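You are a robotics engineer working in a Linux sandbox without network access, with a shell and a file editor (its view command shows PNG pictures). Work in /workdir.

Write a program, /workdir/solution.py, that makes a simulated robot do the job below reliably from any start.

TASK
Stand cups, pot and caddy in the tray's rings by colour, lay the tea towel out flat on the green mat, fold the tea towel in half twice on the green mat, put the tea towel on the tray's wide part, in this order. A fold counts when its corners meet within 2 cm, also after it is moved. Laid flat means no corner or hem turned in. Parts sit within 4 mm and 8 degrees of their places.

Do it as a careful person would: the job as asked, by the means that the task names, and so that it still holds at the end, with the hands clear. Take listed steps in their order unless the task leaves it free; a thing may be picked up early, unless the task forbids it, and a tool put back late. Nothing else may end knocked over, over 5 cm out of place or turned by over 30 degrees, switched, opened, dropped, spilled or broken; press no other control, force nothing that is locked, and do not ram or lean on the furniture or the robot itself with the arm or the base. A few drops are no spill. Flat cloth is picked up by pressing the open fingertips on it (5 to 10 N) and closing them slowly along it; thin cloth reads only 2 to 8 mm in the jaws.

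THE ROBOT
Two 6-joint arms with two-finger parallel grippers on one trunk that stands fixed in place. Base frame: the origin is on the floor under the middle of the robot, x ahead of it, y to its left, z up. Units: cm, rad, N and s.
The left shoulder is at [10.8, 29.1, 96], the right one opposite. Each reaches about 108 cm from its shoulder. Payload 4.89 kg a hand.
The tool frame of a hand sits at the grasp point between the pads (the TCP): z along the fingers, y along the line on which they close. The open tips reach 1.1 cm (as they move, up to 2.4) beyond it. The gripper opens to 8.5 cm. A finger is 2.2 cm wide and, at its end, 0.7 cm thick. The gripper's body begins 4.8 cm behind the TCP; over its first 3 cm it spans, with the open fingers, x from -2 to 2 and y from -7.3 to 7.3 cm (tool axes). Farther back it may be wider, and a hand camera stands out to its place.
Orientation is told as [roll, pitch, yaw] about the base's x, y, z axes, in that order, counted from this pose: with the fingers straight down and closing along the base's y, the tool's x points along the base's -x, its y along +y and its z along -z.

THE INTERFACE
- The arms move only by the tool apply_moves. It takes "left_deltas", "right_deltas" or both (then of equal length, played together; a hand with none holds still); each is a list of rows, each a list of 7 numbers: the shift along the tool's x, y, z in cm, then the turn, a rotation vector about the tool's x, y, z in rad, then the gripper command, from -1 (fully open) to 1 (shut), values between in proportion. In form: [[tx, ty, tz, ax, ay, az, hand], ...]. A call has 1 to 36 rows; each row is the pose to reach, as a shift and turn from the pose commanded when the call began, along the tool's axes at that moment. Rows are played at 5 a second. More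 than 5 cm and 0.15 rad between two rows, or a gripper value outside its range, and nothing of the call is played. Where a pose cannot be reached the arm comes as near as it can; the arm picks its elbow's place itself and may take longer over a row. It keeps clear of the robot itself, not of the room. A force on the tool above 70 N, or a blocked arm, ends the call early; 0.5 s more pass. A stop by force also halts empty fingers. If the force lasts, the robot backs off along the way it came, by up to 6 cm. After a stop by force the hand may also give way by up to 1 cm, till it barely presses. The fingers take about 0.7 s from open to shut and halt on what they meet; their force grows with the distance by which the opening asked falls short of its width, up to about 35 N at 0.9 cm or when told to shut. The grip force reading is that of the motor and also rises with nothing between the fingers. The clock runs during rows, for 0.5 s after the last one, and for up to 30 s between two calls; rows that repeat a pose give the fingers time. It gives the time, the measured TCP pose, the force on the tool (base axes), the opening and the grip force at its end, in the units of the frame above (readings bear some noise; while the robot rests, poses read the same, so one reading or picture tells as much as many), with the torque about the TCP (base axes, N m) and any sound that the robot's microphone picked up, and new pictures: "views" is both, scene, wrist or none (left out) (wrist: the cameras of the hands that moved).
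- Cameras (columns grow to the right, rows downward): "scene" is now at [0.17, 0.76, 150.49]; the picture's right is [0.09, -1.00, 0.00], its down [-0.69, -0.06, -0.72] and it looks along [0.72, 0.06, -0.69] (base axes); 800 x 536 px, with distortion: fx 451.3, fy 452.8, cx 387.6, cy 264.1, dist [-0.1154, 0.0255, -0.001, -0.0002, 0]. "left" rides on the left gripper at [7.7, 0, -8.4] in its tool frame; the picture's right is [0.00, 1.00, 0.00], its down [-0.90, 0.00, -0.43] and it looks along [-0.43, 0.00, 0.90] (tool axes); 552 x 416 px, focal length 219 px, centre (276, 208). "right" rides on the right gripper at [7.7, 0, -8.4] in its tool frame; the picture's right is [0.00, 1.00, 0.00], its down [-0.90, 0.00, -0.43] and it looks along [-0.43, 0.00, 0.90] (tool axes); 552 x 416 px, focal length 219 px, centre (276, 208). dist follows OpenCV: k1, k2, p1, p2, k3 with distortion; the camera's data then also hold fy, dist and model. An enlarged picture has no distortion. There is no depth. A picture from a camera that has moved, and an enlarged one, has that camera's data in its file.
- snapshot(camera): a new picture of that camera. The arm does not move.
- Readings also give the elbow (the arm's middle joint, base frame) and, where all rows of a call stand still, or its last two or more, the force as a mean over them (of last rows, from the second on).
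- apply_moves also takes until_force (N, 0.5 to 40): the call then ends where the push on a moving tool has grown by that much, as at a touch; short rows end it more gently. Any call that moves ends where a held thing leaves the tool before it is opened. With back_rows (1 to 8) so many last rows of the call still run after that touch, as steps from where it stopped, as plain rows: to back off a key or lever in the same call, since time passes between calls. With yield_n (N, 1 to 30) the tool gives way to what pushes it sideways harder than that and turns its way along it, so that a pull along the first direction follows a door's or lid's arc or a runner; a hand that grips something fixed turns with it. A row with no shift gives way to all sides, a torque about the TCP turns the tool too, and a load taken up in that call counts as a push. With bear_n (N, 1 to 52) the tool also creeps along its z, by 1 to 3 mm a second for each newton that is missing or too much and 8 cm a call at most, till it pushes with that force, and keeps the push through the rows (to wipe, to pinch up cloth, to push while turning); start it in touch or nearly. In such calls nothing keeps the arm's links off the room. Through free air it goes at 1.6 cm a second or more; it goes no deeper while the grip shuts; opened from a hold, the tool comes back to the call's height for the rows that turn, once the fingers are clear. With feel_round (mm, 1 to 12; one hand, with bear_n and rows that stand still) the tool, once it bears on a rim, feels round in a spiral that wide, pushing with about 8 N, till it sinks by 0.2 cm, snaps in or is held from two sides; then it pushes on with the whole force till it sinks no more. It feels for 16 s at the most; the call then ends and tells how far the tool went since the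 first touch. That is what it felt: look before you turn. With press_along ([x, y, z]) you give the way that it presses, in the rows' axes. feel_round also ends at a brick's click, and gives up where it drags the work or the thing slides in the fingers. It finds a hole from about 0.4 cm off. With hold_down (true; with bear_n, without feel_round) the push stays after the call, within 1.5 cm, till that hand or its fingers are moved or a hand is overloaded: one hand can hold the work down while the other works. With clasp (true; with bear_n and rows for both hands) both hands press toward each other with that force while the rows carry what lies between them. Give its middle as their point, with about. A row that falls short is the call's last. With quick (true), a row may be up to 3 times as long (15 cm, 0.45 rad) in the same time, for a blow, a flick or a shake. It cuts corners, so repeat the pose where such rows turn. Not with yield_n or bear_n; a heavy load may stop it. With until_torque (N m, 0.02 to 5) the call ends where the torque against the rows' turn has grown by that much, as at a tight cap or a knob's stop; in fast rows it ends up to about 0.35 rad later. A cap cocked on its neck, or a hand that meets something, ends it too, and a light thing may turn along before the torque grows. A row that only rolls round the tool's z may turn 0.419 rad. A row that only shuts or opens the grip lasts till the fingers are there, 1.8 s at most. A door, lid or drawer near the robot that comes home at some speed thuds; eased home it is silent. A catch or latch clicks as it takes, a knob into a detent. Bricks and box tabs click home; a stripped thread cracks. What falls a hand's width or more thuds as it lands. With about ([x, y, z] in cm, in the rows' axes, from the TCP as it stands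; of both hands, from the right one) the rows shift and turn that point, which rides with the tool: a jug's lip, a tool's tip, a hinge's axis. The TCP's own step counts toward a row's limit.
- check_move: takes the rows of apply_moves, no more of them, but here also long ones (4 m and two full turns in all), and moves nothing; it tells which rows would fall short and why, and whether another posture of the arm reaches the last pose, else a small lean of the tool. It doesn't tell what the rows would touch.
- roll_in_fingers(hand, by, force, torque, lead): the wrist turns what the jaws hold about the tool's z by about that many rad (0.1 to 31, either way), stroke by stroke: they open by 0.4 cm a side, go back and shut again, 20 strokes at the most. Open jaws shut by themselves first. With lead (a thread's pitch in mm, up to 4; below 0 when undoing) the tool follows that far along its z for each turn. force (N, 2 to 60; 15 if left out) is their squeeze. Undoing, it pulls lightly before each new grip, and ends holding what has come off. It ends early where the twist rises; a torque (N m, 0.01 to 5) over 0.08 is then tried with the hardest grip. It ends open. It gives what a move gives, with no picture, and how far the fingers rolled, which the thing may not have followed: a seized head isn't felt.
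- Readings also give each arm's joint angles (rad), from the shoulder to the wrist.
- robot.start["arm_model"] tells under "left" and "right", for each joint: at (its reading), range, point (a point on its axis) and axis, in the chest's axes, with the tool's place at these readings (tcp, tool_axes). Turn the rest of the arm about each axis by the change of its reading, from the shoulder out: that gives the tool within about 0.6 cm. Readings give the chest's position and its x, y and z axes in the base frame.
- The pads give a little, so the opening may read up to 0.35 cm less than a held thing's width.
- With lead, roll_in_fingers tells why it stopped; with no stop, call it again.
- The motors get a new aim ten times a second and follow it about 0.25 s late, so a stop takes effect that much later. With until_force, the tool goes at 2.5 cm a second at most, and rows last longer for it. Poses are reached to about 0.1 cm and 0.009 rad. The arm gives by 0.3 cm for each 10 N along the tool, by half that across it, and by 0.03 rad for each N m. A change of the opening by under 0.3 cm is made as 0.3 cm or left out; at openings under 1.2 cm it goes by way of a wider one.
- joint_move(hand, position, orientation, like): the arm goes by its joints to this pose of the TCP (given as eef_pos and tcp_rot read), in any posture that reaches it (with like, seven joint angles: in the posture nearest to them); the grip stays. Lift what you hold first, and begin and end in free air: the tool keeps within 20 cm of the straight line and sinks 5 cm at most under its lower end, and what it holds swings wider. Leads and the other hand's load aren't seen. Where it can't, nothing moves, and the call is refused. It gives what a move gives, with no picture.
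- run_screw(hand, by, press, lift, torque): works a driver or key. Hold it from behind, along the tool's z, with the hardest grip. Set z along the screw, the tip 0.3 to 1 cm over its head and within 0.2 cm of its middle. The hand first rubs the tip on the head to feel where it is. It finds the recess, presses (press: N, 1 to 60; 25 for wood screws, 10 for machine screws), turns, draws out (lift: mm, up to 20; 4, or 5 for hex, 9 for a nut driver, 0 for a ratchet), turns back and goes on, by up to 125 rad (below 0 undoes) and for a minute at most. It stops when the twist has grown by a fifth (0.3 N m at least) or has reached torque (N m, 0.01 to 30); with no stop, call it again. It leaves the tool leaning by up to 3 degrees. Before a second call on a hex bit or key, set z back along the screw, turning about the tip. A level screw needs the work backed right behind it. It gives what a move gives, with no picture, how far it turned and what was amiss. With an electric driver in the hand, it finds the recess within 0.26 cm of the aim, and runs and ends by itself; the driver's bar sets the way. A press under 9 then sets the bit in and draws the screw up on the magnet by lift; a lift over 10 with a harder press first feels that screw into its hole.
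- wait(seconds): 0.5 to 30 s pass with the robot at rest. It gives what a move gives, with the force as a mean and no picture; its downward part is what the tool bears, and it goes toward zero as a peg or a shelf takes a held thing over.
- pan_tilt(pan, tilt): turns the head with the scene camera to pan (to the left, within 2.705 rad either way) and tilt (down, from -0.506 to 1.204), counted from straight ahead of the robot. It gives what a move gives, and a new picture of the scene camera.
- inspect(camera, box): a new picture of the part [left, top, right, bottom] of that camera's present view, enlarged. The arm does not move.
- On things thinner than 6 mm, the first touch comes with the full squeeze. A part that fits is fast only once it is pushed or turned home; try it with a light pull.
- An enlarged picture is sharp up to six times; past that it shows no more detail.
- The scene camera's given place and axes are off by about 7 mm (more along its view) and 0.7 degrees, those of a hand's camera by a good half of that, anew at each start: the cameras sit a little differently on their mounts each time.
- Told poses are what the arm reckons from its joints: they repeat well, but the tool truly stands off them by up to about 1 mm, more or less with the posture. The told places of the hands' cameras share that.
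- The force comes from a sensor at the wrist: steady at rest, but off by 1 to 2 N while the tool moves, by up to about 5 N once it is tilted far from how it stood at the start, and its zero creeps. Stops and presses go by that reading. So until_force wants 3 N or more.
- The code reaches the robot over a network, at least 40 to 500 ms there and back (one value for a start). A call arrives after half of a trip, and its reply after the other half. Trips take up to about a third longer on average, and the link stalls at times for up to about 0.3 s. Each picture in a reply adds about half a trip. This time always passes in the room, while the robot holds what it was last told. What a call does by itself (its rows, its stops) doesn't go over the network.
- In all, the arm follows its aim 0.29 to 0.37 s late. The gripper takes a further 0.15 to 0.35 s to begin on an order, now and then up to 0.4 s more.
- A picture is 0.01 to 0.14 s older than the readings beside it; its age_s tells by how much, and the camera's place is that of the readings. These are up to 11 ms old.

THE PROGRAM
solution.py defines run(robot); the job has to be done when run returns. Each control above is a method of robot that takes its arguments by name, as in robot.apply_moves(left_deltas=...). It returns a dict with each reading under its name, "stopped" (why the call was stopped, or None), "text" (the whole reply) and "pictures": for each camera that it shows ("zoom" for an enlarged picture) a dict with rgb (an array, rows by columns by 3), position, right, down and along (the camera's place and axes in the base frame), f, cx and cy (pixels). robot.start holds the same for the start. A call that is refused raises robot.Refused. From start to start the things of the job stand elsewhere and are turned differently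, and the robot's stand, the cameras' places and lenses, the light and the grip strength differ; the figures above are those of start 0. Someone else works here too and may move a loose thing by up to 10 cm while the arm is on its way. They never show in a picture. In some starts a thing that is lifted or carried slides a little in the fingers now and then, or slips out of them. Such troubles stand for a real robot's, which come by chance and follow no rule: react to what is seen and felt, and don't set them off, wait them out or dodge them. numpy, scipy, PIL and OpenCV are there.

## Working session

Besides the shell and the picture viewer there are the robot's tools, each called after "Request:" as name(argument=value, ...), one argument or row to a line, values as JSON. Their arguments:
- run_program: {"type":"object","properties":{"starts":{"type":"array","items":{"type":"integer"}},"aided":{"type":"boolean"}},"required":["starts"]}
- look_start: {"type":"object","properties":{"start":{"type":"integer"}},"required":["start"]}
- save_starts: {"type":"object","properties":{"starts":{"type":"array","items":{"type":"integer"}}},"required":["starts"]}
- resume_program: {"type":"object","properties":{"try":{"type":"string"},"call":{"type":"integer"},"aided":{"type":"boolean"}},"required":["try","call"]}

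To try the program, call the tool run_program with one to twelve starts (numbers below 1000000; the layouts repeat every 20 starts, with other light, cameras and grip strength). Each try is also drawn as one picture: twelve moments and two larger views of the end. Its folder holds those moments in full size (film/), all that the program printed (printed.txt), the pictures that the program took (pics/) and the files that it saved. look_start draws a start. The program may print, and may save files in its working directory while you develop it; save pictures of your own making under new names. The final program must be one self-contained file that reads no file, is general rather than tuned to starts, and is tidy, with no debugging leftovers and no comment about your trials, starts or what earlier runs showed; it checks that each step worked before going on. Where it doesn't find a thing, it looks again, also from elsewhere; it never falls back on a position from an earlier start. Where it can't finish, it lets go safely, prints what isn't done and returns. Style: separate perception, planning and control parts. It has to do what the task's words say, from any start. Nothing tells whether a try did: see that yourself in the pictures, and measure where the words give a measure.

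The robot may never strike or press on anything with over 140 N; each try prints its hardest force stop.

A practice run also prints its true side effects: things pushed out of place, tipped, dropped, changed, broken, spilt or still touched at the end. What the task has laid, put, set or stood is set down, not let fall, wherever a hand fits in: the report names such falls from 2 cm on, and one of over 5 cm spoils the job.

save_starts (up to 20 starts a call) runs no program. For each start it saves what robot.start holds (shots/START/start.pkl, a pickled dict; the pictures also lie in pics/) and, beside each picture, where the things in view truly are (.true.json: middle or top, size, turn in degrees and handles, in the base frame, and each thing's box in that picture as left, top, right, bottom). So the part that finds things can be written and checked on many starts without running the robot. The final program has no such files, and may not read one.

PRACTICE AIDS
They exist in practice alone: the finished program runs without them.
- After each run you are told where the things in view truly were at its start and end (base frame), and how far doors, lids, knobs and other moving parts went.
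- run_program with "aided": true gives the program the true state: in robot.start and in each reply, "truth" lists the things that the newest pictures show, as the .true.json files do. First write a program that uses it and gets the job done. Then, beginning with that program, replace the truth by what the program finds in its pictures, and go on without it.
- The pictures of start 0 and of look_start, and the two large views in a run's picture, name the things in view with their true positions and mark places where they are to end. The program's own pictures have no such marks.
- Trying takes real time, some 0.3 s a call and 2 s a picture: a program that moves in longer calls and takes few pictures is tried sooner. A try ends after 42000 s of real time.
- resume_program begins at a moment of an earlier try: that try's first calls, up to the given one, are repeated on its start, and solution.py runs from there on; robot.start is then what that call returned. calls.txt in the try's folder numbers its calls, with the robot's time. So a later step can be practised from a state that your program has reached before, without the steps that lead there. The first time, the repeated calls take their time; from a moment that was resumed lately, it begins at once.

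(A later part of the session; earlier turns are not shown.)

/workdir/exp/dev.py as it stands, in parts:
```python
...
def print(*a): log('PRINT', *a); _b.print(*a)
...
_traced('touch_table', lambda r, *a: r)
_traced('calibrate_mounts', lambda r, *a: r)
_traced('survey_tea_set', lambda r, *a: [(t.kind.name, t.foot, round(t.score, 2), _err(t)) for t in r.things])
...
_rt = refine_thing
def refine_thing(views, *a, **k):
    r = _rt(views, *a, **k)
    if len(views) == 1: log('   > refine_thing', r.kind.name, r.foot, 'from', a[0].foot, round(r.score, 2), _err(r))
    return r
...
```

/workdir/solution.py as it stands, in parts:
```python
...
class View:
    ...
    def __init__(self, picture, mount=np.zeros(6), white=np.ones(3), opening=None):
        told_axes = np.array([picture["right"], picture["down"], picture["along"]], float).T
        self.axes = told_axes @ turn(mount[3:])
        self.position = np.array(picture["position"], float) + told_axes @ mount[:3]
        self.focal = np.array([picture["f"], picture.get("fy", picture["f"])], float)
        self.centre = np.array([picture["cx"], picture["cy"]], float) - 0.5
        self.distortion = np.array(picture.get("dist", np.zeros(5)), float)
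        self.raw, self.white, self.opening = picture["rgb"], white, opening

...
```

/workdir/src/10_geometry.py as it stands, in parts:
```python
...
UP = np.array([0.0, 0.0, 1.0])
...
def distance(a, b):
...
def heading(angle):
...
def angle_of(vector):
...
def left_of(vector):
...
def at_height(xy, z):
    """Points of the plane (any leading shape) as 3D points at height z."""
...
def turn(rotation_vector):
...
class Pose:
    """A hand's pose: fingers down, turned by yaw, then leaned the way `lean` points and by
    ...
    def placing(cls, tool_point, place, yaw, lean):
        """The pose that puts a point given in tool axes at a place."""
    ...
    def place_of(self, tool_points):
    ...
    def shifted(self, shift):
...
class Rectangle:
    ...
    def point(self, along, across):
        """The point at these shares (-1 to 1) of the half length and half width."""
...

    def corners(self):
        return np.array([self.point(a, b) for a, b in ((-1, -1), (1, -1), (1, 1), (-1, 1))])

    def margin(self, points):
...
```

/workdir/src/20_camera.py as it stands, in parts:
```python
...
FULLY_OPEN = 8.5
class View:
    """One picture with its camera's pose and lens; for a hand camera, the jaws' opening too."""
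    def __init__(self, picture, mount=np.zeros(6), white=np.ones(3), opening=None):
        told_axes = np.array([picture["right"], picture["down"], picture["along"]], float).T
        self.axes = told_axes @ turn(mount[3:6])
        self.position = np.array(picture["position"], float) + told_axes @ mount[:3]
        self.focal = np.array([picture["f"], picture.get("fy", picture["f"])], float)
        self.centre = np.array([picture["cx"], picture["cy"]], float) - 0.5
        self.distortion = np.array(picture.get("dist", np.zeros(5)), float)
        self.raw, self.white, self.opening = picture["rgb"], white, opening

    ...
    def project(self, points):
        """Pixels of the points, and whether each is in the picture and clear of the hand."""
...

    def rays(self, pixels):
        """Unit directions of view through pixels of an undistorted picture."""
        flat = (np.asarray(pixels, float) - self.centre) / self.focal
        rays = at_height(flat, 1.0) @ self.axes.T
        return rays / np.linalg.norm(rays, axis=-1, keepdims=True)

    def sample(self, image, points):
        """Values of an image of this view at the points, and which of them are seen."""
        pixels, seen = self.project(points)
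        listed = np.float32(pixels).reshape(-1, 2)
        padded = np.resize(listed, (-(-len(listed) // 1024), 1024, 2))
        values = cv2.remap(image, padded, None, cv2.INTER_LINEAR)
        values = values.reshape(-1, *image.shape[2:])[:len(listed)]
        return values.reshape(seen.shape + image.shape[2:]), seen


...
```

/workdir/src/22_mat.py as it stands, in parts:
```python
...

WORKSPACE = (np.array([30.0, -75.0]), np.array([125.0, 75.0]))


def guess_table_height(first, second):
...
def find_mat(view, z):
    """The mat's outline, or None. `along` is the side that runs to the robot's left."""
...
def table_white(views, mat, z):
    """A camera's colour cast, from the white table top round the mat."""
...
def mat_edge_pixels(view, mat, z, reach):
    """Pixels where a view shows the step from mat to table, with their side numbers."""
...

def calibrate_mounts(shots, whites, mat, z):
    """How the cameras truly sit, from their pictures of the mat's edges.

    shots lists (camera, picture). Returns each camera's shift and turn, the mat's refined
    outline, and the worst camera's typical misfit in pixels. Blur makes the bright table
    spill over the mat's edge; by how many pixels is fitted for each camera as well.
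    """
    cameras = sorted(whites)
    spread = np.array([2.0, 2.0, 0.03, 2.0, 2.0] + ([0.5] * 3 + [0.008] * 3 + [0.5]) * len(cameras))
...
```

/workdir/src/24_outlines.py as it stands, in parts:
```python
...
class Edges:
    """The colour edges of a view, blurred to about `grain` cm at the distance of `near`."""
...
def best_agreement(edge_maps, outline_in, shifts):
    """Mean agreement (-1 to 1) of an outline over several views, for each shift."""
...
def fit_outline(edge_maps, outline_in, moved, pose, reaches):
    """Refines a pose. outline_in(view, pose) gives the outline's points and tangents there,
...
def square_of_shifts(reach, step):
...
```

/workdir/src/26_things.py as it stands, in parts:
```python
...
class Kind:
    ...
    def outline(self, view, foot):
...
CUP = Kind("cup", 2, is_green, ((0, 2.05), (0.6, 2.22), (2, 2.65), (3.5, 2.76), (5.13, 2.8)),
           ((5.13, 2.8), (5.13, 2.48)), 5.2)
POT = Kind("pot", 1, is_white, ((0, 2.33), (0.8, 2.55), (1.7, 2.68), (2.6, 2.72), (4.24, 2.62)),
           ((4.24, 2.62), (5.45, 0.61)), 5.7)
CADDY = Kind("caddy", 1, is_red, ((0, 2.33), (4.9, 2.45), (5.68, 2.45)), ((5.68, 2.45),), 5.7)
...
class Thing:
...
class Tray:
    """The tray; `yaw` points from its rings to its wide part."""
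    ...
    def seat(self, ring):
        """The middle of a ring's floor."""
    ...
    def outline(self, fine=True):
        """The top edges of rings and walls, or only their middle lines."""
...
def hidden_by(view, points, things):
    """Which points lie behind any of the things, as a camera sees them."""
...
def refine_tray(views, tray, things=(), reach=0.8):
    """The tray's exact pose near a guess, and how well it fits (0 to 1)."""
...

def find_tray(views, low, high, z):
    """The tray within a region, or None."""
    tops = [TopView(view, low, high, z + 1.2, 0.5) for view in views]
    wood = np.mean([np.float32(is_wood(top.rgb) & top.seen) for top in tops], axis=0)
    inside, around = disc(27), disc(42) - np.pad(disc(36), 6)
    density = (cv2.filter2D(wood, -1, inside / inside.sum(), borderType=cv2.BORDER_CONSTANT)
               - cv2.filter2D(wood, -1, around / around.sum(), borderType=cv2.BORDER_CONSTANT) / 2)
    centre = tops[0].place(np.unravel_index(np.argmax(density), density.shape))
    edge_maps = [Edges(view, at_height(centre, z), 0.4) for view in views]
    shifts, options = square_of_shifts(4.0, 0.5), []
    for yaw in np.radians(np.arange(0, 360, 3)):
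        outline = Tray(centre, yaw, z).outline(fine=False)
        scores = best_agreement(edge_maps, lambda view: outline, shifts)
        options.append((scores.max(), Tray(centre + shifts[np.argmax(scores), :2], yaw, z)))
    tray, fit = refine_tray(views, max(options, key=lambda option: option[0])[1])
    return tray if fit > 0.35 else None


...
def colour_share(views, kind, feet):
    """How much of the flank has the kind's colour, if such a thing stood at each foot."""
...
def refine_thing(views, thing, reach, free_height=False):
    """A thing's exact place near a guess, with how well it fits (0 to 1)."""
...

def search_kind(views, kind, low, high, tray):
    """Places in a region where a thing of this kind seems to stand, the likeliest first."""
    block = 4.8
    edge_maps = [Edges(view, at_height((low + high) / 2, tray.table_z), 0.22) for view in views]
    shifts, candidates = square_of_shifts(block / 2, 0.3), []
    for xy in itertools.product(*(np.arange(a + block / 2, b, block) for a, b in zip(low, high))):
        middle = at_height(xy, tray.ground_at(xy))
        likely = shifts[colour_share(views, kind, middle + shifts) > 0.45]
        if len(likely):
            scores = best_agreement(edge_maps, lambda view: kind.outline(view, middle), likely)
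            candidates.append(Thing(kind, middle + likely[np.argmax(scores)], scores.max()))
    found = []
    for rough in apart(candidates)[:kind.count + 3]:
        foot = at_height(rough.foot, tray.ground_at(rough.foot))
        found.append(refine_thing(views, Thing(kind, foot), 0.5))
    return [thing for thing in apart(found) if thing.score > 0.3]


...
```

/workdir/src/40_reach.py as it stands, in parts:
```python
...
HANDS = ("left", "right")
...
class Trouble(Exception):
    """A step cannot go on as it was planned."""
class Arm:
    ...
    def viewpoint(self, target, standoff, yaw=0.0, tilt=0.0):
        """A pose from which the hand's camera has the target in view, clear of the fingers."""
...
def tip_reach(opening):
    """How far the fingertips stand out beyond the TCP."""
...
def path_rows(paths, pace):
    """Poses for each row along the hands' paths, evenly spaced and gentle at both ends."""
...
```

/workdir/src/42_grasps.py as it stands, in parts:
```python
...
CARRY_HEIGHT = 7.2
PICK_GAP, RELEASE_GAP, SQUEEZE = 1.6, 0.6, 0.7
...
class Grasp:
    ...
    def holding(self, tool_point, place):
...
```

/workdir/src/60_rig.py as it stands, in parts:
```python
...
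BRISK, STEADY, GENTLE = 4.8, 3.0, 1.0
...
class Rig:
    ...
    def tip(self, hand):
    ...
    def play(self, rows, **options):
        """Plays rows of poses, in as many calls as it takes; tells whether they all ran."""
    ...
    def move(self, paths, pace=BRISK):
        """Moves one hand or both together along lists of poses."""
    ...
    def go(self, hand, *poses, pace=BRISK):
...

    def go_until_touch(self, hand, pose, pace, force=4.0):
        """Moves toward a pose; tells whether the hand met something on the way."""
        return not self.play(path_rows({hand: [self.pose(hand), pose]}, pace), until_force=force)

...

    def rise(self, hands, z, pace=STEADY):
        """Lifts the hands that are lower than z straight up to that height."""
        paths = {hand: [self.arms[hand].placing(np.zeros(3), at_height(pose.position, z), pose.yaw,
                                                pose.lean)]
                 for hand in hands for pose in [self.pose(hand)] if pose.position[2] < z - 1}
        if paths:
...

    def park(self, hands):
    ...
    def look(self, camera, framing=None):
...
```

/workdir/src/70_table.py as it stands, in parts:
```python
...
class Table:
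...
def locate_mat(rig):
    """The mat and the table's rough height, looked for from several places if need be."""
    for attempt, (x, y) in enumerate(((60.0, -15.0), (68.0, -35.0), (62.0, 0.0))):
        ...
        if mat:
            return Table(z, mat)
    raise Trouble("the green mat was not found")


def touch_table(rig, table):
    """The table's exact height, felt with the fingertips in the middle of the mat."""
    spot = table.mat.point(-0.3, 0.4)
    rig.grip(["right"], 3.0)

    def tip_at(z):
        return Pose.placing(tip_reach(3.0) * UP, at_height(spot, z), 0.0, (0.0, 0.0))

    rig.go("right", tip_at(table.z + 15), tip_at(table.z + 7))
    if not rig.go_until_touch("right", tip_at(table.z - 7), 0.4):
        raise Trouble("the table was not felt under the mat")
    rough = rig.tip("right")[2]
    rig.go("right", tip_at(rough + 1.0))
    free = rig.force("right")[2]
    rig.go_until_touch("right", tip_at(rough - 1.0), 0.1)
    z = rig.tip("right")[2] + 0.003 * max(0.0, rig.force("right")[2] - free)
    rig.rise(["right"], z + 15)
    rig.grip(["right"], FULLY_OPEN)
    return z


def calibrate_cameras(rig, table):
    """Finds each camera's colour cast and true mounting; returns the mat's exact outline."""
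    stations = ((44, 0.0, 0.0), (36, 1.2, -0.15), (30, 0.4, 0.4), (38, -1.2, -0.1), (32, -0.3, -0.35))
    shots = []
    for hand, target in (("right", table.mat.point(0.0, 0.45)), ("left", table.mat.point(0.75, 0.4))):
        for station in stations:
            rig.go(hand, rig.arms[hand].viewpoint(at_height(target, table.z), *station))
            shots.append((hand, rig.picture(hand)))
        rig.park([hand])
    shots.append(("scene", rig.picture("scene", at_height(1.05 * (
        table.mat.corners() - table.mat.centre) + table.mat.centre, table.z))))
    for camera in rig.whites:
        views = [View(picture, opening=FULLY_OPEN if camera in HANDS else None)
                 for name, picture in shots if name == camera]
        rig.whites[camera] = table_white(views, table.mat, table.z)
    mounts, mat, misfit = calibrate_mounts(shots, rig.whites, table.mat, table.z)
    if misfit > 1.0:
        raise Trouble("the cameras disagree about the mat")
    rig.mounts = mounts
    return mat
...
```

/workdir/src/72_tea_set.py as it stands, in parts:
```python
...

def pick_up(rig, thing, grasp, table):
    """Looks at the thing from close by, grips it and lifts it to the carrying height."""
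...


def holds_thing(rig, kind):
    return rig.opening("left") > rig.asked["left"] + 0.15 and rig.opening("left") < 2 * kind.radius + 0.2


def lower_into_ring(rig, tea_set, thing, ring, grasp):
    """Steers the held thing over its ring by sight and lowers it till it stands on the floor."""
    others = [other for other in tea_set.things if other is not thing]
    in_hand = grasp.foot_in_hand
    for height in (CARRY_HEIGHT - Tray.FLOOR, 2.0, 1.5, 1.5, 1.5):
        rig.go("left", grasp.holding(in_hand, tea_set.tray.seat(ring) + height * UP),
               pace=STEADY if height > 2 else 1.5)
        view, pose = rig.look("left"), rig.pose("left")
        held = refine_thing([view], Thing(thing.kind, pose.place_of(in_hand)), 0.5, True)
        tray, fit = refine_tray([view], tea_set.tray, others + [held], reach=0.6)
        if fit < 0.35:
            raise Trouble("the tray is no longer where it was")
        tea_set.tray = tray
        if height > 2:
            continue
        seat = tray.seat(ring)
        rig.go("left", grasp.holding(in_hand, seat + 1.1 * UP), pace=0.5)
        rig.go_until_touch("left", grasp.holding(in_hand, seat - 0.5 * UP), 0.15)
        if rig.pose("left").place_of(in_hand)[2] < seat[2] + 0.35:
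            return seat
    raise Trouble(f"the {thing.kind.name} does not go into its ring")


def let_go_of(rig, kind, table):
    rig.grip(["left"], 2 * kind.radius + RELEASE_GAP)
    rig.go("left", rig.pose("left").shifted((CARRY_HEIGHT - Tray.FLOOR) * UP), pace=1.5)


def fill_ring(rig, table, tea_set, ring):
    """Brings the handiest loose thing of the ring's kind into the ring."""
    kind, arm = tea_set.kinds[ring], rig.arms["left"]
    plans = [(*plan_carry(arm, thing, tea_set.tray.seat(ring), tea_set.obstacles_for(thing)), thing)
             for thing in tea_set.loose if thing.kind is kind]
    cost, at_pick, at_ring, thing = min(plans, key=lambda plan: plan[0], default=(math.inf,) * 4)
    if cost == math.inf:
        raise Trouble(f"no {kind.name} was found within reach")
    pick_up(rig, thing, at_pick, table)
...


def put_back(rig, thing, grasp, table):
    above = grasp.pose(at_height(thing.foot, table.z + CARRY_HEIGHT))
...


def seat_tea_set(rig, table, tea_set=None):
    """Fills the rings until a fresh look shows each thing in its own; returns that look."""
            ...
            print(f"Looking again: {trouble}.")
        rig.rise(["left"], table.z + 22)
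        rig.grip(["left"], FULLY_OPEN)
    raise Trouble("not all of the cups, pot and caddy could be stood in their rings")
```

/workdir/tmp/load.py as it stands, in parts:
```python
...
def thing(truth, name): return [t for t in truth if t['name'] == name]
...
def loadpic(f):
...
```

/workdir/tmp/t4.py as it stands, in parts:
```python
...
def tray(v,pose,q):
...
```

```bash
cd /workdir; python3 - <<'E'
p='/workdir/src/22_mat.py'; s=open(p).read()
s=s[:s.index("def calibrate_mounts")]+'''def calibrate_mount(pictures, white, opening, mat, z):
    """How a camera truly sits, from its pictures of the mat's edges.

    Returns its shift and turn, the mat's outline (refined if there are several pictures), and
    the typical misfit in pixels. How far blur shifts the edges is fitted along with them.
    """
    doubt = 2.0 if len(pictures) > 1 else 1e-3
    spread = np.array([0.5] * 3 + [0.008] * 3 + [0.2, doubt, doubt, 0.02 * doubt, 0.01 * doubt])

    def outline_after(change):
        return Rectangle(mat.centre + change[7:9], heading(angle_of(mat.along) + change[9]),
                         *(MAT_SIZE + change[10]))

    def misfits(change, edges):
        corners, parts = at_height(outline_after(change).corners(), z), []
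        for picture, (pixels, sides) in zip(pictures, edges):
            view = View(picture, change[:6])
            lines = np.cross(corners - view.position, np.roll(corners, -1, 0) - view.position)
            lines = lines @ view.axes
            lines /= np.linalg.norm(lines[:, :2], axis=1, keepdims=True)
            parts.append((at_height(pixels - view.centre, view.focal[0]) * lines[sides]).sum(axis=1))
        return np.concatenate(parts) - change[6]

    change = np.zeros(len(spread))
    for reach, scale in ((4.0, 2.0), (1.5, 0.7), (0.5, 0.3)):
        edges = [mat_edge_pixels(View(picture, change[:6], white, opening), outline_after(change),
                                 z, reach) for picture in pictures]
        change = optimize.least_squares(lambda c: np.r_[misfits(c, edges), 0.3 * c / spread],
                                        change, loss="soft_l1", f_scale=scale, x_scale=spread).x
    rest = np.abs(misfits(change, edges))
    return change[:6], outline_after(change), np.median(rest) if len(rest) > 80 else math.inf
'''
s=s.replace("WORKSPACE = (np.array([30.0, -75.0]), np.array([125.0, 75.0]))\n","WORKSPACE = (np.array([30.0, -75.0]), np.array([125.0, 75.0]))\nMAT_SIZE = np.array([54.0, 52.0])\n")
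s=s.replace(", 0.02 * doubt, 0.01 * doubt])",", 0.02 * doubt])").replace("*(MAT_SIZE + change[10]))","*MAT_SIZE)")
open(p,'w').write(s)
p='/workdir/src/20_camera.py'; s=open(p).read()
s=s.replace("turn(mount[3:6])","turn(mount[3:])")
a=s.index("    def rays(self"); b=s.index("    def sample(self")
s=s[:a]+s[b:]
open(p,'w').write(s)
E
cat > tmp/t9.py <<'E'
exec(open('/workdir/tmp/load.py').read())
M={}
for s in (0,2,3,14):
    R=f'runs/007_start{s}/pics/'; fs=sorted(glob.glob(R+'*.png'))[3:]
    T=json.load(open(f'shots/{s}/pics/000_scene.true.json'))['things']; mt=thing(T,'green mat')[0]['top']
    mat=Rectangle(np.array(mt[:2])+.8,np.array([0,1.]),54,52)
    for h,ff,o in (('right',fs[3:8],8.5),('left',fs[8:13],8.5),('scene',fs[13:14],None)):
        pics=[loadpic(f) for f in ff]; wh=table_white([View(p,opening=o) for p in pics],mat,72)
        m,mat,w=calibrate_mount(pics,wh,o,mat,72.04); M[s,h]=(m,wh)
        print(s,h,mat.centre-mt[:2],round(math.degrees(angle_of(mat.along))-90,2),round(w,2),f"{m[:3]} {np.degrees(m[3:6])}")
        if h=='left':
          for sub in ((0,1,2,3),(1,2,3,4),(0,1,2)):
            m2,mat2,w=calibrate_mount([pics[i] for i in sub],wh,o,mat,72.04); print('     sub',sub,f"{m2[:3]} {np.degrees(m2[3:6])}")
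    m,wh=M[s,'left']
    t=thing(T,'tea tray')[0]; tr=Tray(np.array(t['centre'][:2]),math.radians(t['yaw']),72.04)
    e=[]
    for f in fs[14:17]+fs[18:20]:
        c='scene' if 'zoom' in f else 'left'
        v=View(loadpic(f),*M[s,c],None if c=='scene' else 8.5 if f in fs[15:17] else 5.); r,fit=refine_tray([v],tr,reach=0.3); e.append(np.r_[r.centre-tr.centre,math.degrees(r.yaw-tr.yaw)])
    print('   tray err',*e)
pickle.dump(M,open('tmp/m7.pkl','wb'))
E
python3 tmp/t9.py
```

```text
0 right [ 0.06 -0.03] -0.05 0.13 [-0.21 -0.15  0.14] [-0.15 -0.25 -0.25]
0 left [-0.09  0.02] 0.13 0.08 [-0.27 -0.2  -0.23] [ 0.11  0.17 -0.16]
     sub (0, 1, 2, 3) [-0.27 -0.23 -0.27] [ 0.05  0.14 -0.11]
     sub (1, 2, 3, 4) [-0.31 -0.17 -0.29] [ 0.13  0.22 -0.23]
     sub (0, 1, 2) [-0.29 -0.24 -0.28] [ 0.05  0.17 -0.13]
0 scene [-0.09  0.02] 0.13 0.06 [-0.   -0.45  1.25] [-0.16 -0.03 -0.24]
   tray err [-0.21 -0.05 -0.3 ] [-0.11 -0.08 -0.29] [-0.11 -0.02 -0.36] [-0.04 -0.14 -0.11] [-0.05 -0.14 -0.16]
2 right [0.1  0.01] -0.17 0.12 [-0.08 -0.3  -0.5 ] [ 0.16 -0.24 -0.3 ]
2 left [-0.09  0.04] -0.1 0.08 [ 0.04  0.01 -0.92] [-0.35 -0.07 -0.12]
     sub (0, 1, 2, 3) [ 0.04  0.   -0.92] [-0.35 -0.06 -0.15]
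     sub (1, 2, 3, 4) [ 0.05 -0.01 -0.92] [-0.38 -0.08 -0.12]
     sub (0, 1, 2) [ 0.11 -0.06 -0.89] [-0.37 -0.13 -0.19]
2 scene [-0.09  0.04] -0.1 0.06 [-0.3  -0.52 -0.29] [-0.33 -0.65 -0.39]
   tray err [ 0.01  0.06 -0.18] [-0.05  0.07 -0.21] [-0.    0.08 -0.2 ] [-0.03  0.04 -0.27] [-0.01  0.05 -0.31]
3 right [0.06 0.05] -0.04 0.1 [0.1  0.19 0.2 ] [ 0.15 -0.01 -0.3 ]
3 left [0.04 0.09] -0.03 0.06 [-0.08  0.22 -0.42] [0.14 0.1  0.12]
     sub (0, 1, 2, 3) [-0.09  0.23 -0.41] [0.15 0.11 0.11]
     sub (1, 2, 3, 4) [-0.11  0.22 -0.43] [0.14 0.14 0.09]
     sub (0, 1, 2) [-0.09  0.25 -0.4 ] [0.16 0.1  0.13]
3 scene [0.04 0.09] -0.03 0.04 [0.75 0.26 0.18] [-0.28  0.24  0.1 ]
   tray err [ 0.    0.13 -0.01] [0.01 0.08 0.06] [0.01 0.03 0.08] [-0.04  0.11  0.1 ] [-0.04  0.11  0.13]
14 right [0.   0.04] -0.21 0.1 [0.29 0.22 0.19] [-0.01  0.11 -0.26]
14 left [-0.03 -0.19] 0.01 0.1 [-0.5   0.11 -0.01] [0.4  0.15 0.47]
     sub (0, 1, 2, 3) [-0.48  0.1  -0.04] [0.37 0.13 0.48]
     sub (1, 2, 3, 4) [-0.5   0.14 -0.04] [0.42 0.16 0.43]
     sub (0, 1, 2) [-0.49  0.08 -0.07] [0.37 0.17 0.43]
14 scene [-0.03 -0.19] 0.01 0.07 [ 0.34 -0.53 -0.39] [-0.29 -1.05  0.15]
   tray err [-0.17 -0.12 -0.06] [ 0.01 -0.1   0.02] [-0.07 -0.09 -0.16] [-0.06 -0.11 -0.13] [-0.04 -0.09 -0.04]
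```

```bash
cd /workdir; python3 - <<'E'
p='/workdir/src/26_things.py'; s=open(p).read()
s=s.replace('''def find_tray(views''','''def refine_seat(view, tray, ring, things):
    """The exact middle of one ring, from the edges in and next to it."""
    def outline_in(view, seat):
        points, tangents = tray.outline()
        near = np.linalg.norm(points - tray.seat(ring), axis=1) < 5.0
        points = points + seat - tray.seat(ring)
        shown = near & ~hidden_by(view, points, things) & view.project(points)[1]
        return points[shown], tangents[shown]

    return fit_outline([Edges(view, tray.seat(ring), 0.05)], outline_in,
                       lambda points, _, change: points + at_height(change, 0.0),
                       tray.seat(ring), (0.2, 0.12))


def find_tray(views''')
open(p,'w').write(s)
E
cat > tmp/t11.py <<'E'
exec(open('/workdir/tmp/load.py').read())
import re
M=pickle.load(open('tmp/m7.pkl','rb')); K={'cup':CUP,'pot':POT,'caddy':CADDY}
for s in (0,2,3,14):
    R=f'runs/007_start{s}/'; fs=sorted(glob.glob(R+'pics/*.png'))[3:]
    T=json.load(open(f'shots/{s}/pics/000_scene.true.json'))['things']
    t=thing(T,'tea tray')[0]; tr=Tray(np.array(t['centre'][:2]),math.radians(t['yaw']),72.04)
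    L=open(R+'log.txt').read().split('\n'); k=-1; n=0
    for i,l in enumerate(L):
        if ' pic ' in l: k+=1
        if 'refine_thing' in l and 'refine_tray' in L[i+1] and k<len(fs):
            a=re.findall(r'\[([^\]]*)\]',l); est,nom,err=[np.array(x.split(),float) for x in a]; true=est-err; kind=K[l.split()[2]]
            v=View(loadpic(fs[k]),*M[s,'left'],2*kind.radius)
            if abs(v.position[2]-nom[2])>16: continue
            ring=min(range(4),key=lambda r:distance(tr.seat(r)[:2],nom[:2]))
            h=refine_thing([v],Thing(kind,nom),0.5,True); t2,fit=refine_tray([v],tr,[h],0.6); seat=refine_seat(v,t2,ring,[h])
            print(s,kind.name,ring,'h',round(nom[2]-72.6,1),'held err',h.foot-true,round(h.score,2),'held-nom',h.foot-nom,'tray seat err',(t2.seat(ring)-tr.seat(ring))[:2],'local',(seat-tr.seat(ring))[:2])
            n+=1
            if n>9: break
E
python3 tmp/t11.py
```

```text
0 caddy 3 h 6.7 held err [-0.18  0.03  0.08] 0.85 held-nom [-0.05 -0.03  0.02] tray seat err [-0.02 -0.16] local [-0.   -0.17]
0 caddy 3 h 2.1 held err [-0.15 -0.05  0.08] 0.82 held-nom [-0.07 -0.12  0.01] tray seat err [-0.02 -0.17] local [-0.02 -0.19]
0 pot 2 h 6.9 held err [-0.6  -0.21  0.97] 0.56 held-nom [-0.52 -0.22  0.42] tray seat err [-0.02 -0.13] local [-0.02 -0.12]
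0 pot 2 h 2.1 held err [-0.25 -0.01  0.23] 0.76 held-nom [-0.15 -0.04 -0.69] tray seat err [-0.01 -0.13] local [-0.   -0.12]
0 pot 2 h 1.5 held err [-0.19 -0.02  0.13] 0.77 held-nom [-0.09 -0.04 -0.74] tray seat err [-0.01 -0.13] local [-0.02 -0.12]
0 pot 2 h 1.5 held err [-0.19 -0.03  0.18] 0.79 held-nom [-0.1  -0.03 -0.69] tray seat err [-0.01 -0.13] local [-0.01 -0.13]
0 pot 2 h 1.5 held err [-0.2  -0.03  0.22] 0.82 held-nom [-0.11 -0.03 -0.63] tray seat err [-0.01 -0.14] local [-0.   -0.13]
0 pot 2 h 6.7 held err [-0.35  0.07  0.6 ] 0.61 held-nom [-0.26 -0.06  0.52] tray seat err [ 0.   -0.14] local [-0.01 -0.13]
0 pot 2 h 2.1 held err [-0.21 -0.02  0.22] 0.77 held-nom [-0.14  0.01  0.17] tray seat err [-0.02 -0.11] local [-0.03 -0.11]
0 cup 1 h 6.4 held err [-0.26  0.04  0.21] 0.6 held-nom [0.   0.01 0.14] tray seat err [-0.03 -0.05] local [-0.03 -0.05]
2 cup 0 h 6.5 held err [-0.14  0.02  0.19] 0.72 held-nom [-0.13  0.01  0.06] tray seat err [-0.07  0.09] local [-0.08  0.09]
2 cup 0 h 2.1 held err [-0.09  0.02  0.2 ] 0.74 held-nom [-0.07  0.04 -0.01] tray seat err [-0.07  0.1 ] local [-0.06  0.1 ]
2 cup 1 h 6.5 held err [-0.07  0.06  0.12] 0.69 held-nom [-0.13 -0.06  0.09] tray seat err [-0.08  0.1 ] local [-0.06  0.1 ]
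2 cup 1 h 2.0 held err [0.01 0.09 0.1 ] 0.71 held-nom [-0.11 -0.02  0.06] tray seat err [-0.01  0.11] local [-0.06  0.14]
2 pot 2 h 6.7 held err [-0.05  0.11  0.15] 0.79 held-nom [-0.09  0.05  0.05] tray seat err [-0.02  0.1 ] local [-0.02  0.1 ]
2 pot 2 h 2.0 held err [0.01 0.07 0.15] 0.79 held-nom [-0.02  0.05  0.06] tray seat err [-0.03  0.12] local [-0.01  0.14]
2 caddy 3 h 6.6 held err [-0.17  0.14  0.03] 0.74 held-nom [-0.05 -0.06  0.03] tray seat err [-0.03  0.12] local [-0.02  0.12]
2 caddy 3 h 2.1 held err [-0.13  0.09  0.08] 0.78 held-nom [-0.06 -0.06 -0.  ] tray seat err [-0.03  0.11] local [-0.03  0.11]
3 cup 0 h 6.8 held err [-0.26  0.12  0.29] 0.73 held-nom [-0.36  0.14  0.23] tray seat err [-0.02  0.13] local [-0.04  0.12]
3 cup 0 h 2.0 held err [-0.35  0.09  0.31] 0.8 held-nom [-0.4   0.1   0.26] tray seat err [-0.02  0.13] local [-0.04  0.13]
3 cup 1 h 6.5 held err [-0.15  0.17  0.24] 0.72 held-nom [-0.18  0.16  0.12] tray seat err [-0.    0.13] local [-0.02  0.13]
3 cup 1 h 2.1 held err [-0.06  0.12  0.24] 0.67 held-nom [-0.08  0.09  0.04] tray seat err [0.02 0.11] local [-0.01  0.1 ]
3 pot 2 h 6.7 held err [-0.01  0.07  0.09] 0.79 held-nom [-0.03  0.1   0.03] tray seat err [-0.01  0.1 ] local [-0.04  0.11]
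3 pot 2 h 2.1 held err [-0.07  0.11  0.07] 0.71 held-nom [-0.05  0.09  0.02] tray seat err [0.  0.1] local [-0.03  0.11]
3 caddy 3 h 6.7 held err [0.01 0.12 0.1 ] 0.64 held-nom [-0.08  0.13 -0.05] tray seat err [-0.01  0.09] local [-0.02  0.09]
3 caddy 3 h 2.0 held err [ 0.16  0.12 -0.35] 0.77 held-nom [ 0.09  0.12 -0.44] tray seat err [-0.02  0.12] local [-0.01  0.12]
14 caddy 3 h 6.7 held err [-0.23 -0.08  0.15] 0.88 held-nom [-0.33 -0.11  0.04] tray seat err [-0.08 -0.14] local [-0.07 -0.12]
14 caddy 3 h 2.1 held err [-0.13 -0.13  0.24] 0.85 held-nom [-0.25 -0.16  0.07] tray seat err [-0.05 -0.1 ] local [-0.02 -0.1 ]
14 caddy 3 h 1.5 held err [-0.1  -0.12  0.2 ] 0.86 held-nom [-0.21 -0.18  0.14] tray seat err [-0.1  -0.11] local [-0.07 -0.11]
14 caddy 3 h 1.5 held err [-0.09 -0.14  0.17] 0.86 held-nom [-0.22 -0.19  0.06] tray seat err [-0.01 -0.09] local [ 0.02 -0.1 ]
14 caddy 3 h 1.5 held err [-0.17 -0.13  0.14] 0.85 held-nom [-0.24 -0.16  0.04] tray seat err [-0.09 -0.12] local [-0.06 -0.12]
14 caddy 3 h 6.7 held err [-0.27 -0.09  0.23] 0.88 held-nom [-0.37 -0.06  0.05] tray seat err [-0.04 -0.12] local [-0.03 -0.12]
14 caddy 3 h 2.1 held err [-0.09 -0.14  0.2 ] 0.83 held-nom [-0.23 -0.16  0.05] tray seat err [-0.02 -0.08] local [-0.01 -0.09]
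14 caddy 3 h 1.5 held err [-0.11 -0.11  0.19] 0.87 held-nom [-0.21 -0.08  0.05] tray seat err [-0.04 -0.12] local [-0.02 -0.13]
14 caddy 3 h 1.5 held err [-0.07 -0.22  0.24] 0.84 held-nom [-0.25 -0.16  0.14] tray seat err [-0.06 -0.09] local [-0.04 -0.09]
14 caddy 3 h 1.5 held err [-0.15 -0.08  0.15] 0.82 held-nom [-0.23 -0.09  0.04] tray seat err [-0.05 -0.13] local [-0.03 -0.13]
```

```bash
cd /workdir; python3 - <<'E'
p='/workdir/src/26_things.py'; s=open(p).read()
a=s.index("def refine_seat"); b=s.index("def find_tray"); s=s[:a]+s[b:]
a=s.index("def refine_thing"); b=s.index("def search_kind")
s=s[:a]+'''def refine_thing(views, thing, reach, plane=np.eye(3)[:2]):
    """A thing's exact place near a guess, with how well it fits (0 to 1).

    It is looked for along the two directions of plane: over the table, unless told otherwise.
    """
    kind, shifts = thing.kind, square_of_shifts(reach, 0.1)[:, :2] @ plane
    edge_maps = [Edges(view, thing.foot, 0.06) for view in views]
    scores = best_agreement(edge_maps, lambda view: kind.outline(view, thing.foot), shifts)
    foot = fit_outline(edge_maps, kind.outline,
                       lambda points, _, change: points + plane @ change @ plane,
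                       thing.foot + shifts[np.argmax(scores)], (0.2, 0.12))
    score = best_agreement(edge_maps, lambda view: kind.outline(view, foot), np.zeros((1, 3)))
    return Thing(kind, foot, float(score[0]))


'''+s[b:]
open(p,'w').write(s)

p='/workdir/src/60_rig.py'; s=open(p).read()
a=s.index("    def go_until_touch"); b=s.index("    def rise")
s=s[:a]+'''    def go_until_touch(self, hand, *poses, pace, force=4.0):
        """Moves along poses; tells whether the hand met something on the way."""
        return not self.play(path_rows({hand: [self.pose(hand), *poses]}, pace), until_force=force)

    def feel_for_hole(self, hand):
        """Presses what the hand holds down and feels round until it sinks."""
        pose = self.pose(hand)
        self.play({hand: [pose] * 2}, bear_n=8.0, feel_round=5.0,
                  press_along=[*map(float, -UP @ pose.axes)])

    def preset(self, hands, opening):
        """Asks for an opening that the jaws take during the next move."""
        self.asked.update({hand: opening for hand in hands})

    def grip(self, hands, opening):
        """Sets the opening of the hands' jaws and waits for them."""
        self.preset(hands, opening)
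        self.play({hand: [self.pose(hand)] for hand in hands})

'''+s[b:]
open(p,'w').write(s)

p='/workdir/src/70_table.py'; s=open(p).read()
s=s[:s.index("def touch_table")]+'''def touch_table(rig, table):
    """The table's exact height, felt with the fingertips on the mat."""
    def tip_at(z):
        return Pose.placing(tip_reach(3.0) * UP, at_height(table.mat.point(-0.3, 0.4), z), 0.0, (0, 0))

    rig.preset(["right"], 3.0)
    rig.go("right", tip_at(table.z + 15), tip_at(table.z + 7))
    if not rig.go_until_touch("right", tip_at(table.z - 7), pace=0.4):
        raise Trouble("the table was not felt under the mat")
    z = rig.tip("right")[2]
    rig.rise(["right"], z + 15)
    return z


def calibrate_cameras(rig, table):
    """Finds each camera's colour cast and true mounting; returns the mat's exact outline."""
    targets = {"right": table.mat.point(-0.4, 0.45), "left": table.mat.point(0.75, 0.4)}
    pictures = {hand: [] for hand in targets}
    rig.preset(HANDS, FULLY_OPEN)
    for station in ((36, 1.1, -0.15), (30, 0.4, 0.4), (44, 0.0, 0.0), (38, -1.1, -0.1)):
        rig.move({hand: [rig.arms[hand].viewpoint(at_height(target, table.z), *station)]
                  for hand, target in targets.items()})
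        for hand in targets:
            pictures[hand].append(rig.picture(hand))
    rig.park(HANDS)
    pictures["scene"] = [rig.picture("scene", at_height(table.mat.corners(3.0), table.z))]
    mat = table.mat
    for camera, shots in pictures.items():
        opening = FULLY_OPEN if camera in HANDS else None
        white = table_white([View(shot, opening=opening) for shot in shots], mat, table.z)
        mount, mat, misfit = calibrate_mount(shots, white, opening, mat, table.z)
        if misfit > 1.0:
            raise Trouble(f"the {camera} camera does not show the mat's edges clearly")
        rig.whites[camera], rig.mounts[camera] = white, mount
    return mat


def measure_table(rig):
    table, view = locate_mat(rig)
    table.z = touch_table(rig, table)
    table.mat = find_mat(view, table.z) or table.mat
    table.mat = calibrate_cameras(rig, table)
    return table
'''
s=s.replace("return Table(z, mat)","return Table(z, mat), from_head").replace('''"""The mat and the table's rough height, looked for from several places if need be."""''','''"""The table with its rough height, and the head's view of it; looked for from several places."""''')
open(p,'w').write(s)

p='/workdir/src/10_geometry.py'; s=open(p).read()
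s=s.replace('''    def corners(self):
        return np.array([self.point(a, b) for a, b in ((-1, -1), (1, -1), (1, 1), (-1, 1))])
''','''    def corners(self, grown=0.0):
        return np.array([self.point(a, b) + grown * (a * self.along + b * left_of(self.along))
                         for a, b in ((-1, -1), (1, -1), (1, 1), (-1, 1))])
''')
open(p,'w').write(s)

p='/workdir/src/72_tea_set.py'; s=open(p).read()
a=s.index("def pick_up"); b=s.index("def fill_ring")
s=s[:a]+'''def holds_thing(rig, kind):
    return rig.asked["left"] + 0.15 < rig.opening("left") < 2 * kind.radius + 0.2


def pick_up(rig, thing, grasp, table):
    """Looks at the thing from close by, grips it and lifts it to the carrying height."""
    width, rise = 2 * thing.kind.radius, (table.z + CARRY_HEIGHT - thing.foot[2]) * UP
    rig.preset(["left"], width + PICK_GAP)
    rig.go("left", grasp.pose(thing.foot + rise))
    view = rig.look("left")
    seen = refine_thing([view], thing, 1.0)
    if seen.score < 0.4 or colour_share([view], thing.kind, seen.foot[None])[0] < 0.45:
        raise Trouble(f"the {thing.kind.name} is no longer where it was")
    thing.foot = seen.foot
    if rig.go_until_touch("left", grasp.pose(thing.foot + 5.0 * UP), grasp.pose(thing.foot),
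                          pace=0.5, force=6.0):
        raise Trouble(f"the fingers met something above the {thing.kind.name}")
    rig.grip(["left"], width - SQUEEZE)
    if not holds_thing(rig, thing.kind):
        raise Trouble(f"the {thing.kind.name} is not between the fingers")
    rig.go("left", grasp.pose(thing.foot + rise), pace=2.0)


def sight_ring(rig, tea_set, thing, grasp):
    """Updates the tray's pose from the hand's camera; returns the held foot in tool axes."""
    view, pose = rig.look("left"), rig.pose("left")
    meant = Thing(thing.kind, pose.place_of(grasp.foot_in_hand))
    held = refine_thing([view], meant, 1.3, np.array([pose.axes[:, 1], UP]))
    held = held if held.score > 0.5 else meant
    others = [other for other in tea_set.things if other is not thing]
    tray, fit = refine_tray([view], tea_set.tray, others + [held], reach=0.6)
    if fit < 0.35:
        raise Trouble("the tray is no longer where it was")
    tea_set.tray = tray
    return (held.foot - pose.position) @ pose.axes


def lower_into_ring(rig, tea_set, thing, ring, grasp):
    """Steers the held thing over its ring by sight and lowers it till it stands on the floor."""
    def over_seat(height):
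        return grasp.holding(in_hand, tea_set.tray.seat(ring) + height * UP)

    def on_floor():
        return rig.pose("left").place_of(in_hand)[2] < tea_set.tray.floor_z + 0.35

    in_hand = grasp.foot_in_hand
    rig.go("left", over_seat(CARRY_HEIGHT - Tray.FLOOR), pace=STEADY)
    in_hand = sight_ring(rig, tea_set, thing, grasp)
    for _ in range(2):
        rig.go("left", over_seat(1.9), pace=1.5)
        in_hand = sight_ring(rig, tea_set, thing, grasp)
        rig.go_until_touch("left", over_seat(1.3), over_seat(-0.7), pace=0.2)
        if not on_floor():
            rig.feel_for_hole("left")
        if on_floor() and holds_thing(rig, thing.kind):
            return tea_set.tray.seat(ring)
    raise Trouble(f"the {thing.kind.name} does not go into its ring")


def let_go_of(rig, kind):
    rig.grip(["left"], 2 * kind.radius + RELEASE_GAP)
    rig.go("left", rig.pose("left").shifted((CARRY_HEIGHT - Tray.FLOOR) * UP), pace=2.0)


def put_back(rig, thing, grasp, table):
    above = grasp.pose(at_height(thing.foot, table.z + CARRY_HEIGHT))
    rig.rise(["left"], above.position[2])
    rig.go("left", above, pace=STEADY)
    rig.go_until_touch("left", grasp.pose(thing.foot - 0.5 * UP), pace=0.4)
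    let_go_of(rig, thing.kind)


'''+s[b:]
a=s.index("def put_back",s.index("def fill_ring")); b=s.index("def seat_tea_set"); s=s[:a]+s[b:]
s=s.replace("let_go_of(rig, kind, table)","let_go_of(rig, kind)").replace('''        rig.rise(["left"], table.z + 22)
        rig.grip(["left"], FULLY_OPEN)
''','''        rig.rise(["left"], table.z + 22)
        rig.preset(["left"], FULLY_OPEN)
''')
open(p,'w').write(s)
E
sed -i "s/_traced('calibrate_mounts', lambda r, \*a: r)/_traced('calibrate_mount', lambda r, *a: (r[0], r[1].centre, round(r[2], 2)))/" exp/dev.py
ls runs/004_start*/pics/*zoom.png | tr '\n' ' '; python3 - <<'E'
import json
print([(s,)+tuple([t['top'][:2] for t in json.load(open(f'/workdir/shots/{s}/pics/000_scene.true.json'))['things'] if t['name']=='green mat'][0]) for s in range(20)])
E
python3 tmp/mont.py 4 480 $(ls runs/004_start*/pics/*zoom.png | head -16)
```

```text
runs/004_start0/pics/012_zoom.png runs/004_start0/pics/023_zoom.png runs/004_start0/pics/030_zoom.png runs/004_start0/pics/035_zoom.png runs/004_start1/pics/013_zoom.png runs/004_start1/pics/024_zoom.png runs/004_start2/pics/013_zoom.png runs/004_start2/pics/025_zoom.png runs/004_start2/pics/032_zoom.png runs/004_start2/pics/037_zoom.png runs/004_start5/pics/013_zoom.png runs/004_start5/pics/024_zoom.png runs/004_start5/pics/032_zoom.png runs/004_start5/pics/037_zoom.png [(0, 89.0, -15.2), (1, 79.0, -15.2), (2, 84.0, -15.2), (3, 79.0, -15.2), (4, 89.0, -15.2), (5, 84.0, -20.2), (6, 84.0, -20.2), (7, 84.0, -20.2), (8, 84.0, -15.2), (9, 84.0, -10.2), (10, 84.0, -10.2), (11, 79.0, -15.2), (12, 84.0, -15.2), (13, 84.0, -15.2), (14, 84.0, -20.2), (15, 84.0, -25.2), (16, 79.0, -15.2), (17, 84.0, -25.2), (18, 84.0, -20.2), (19, 79.0, -15.2)]
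```

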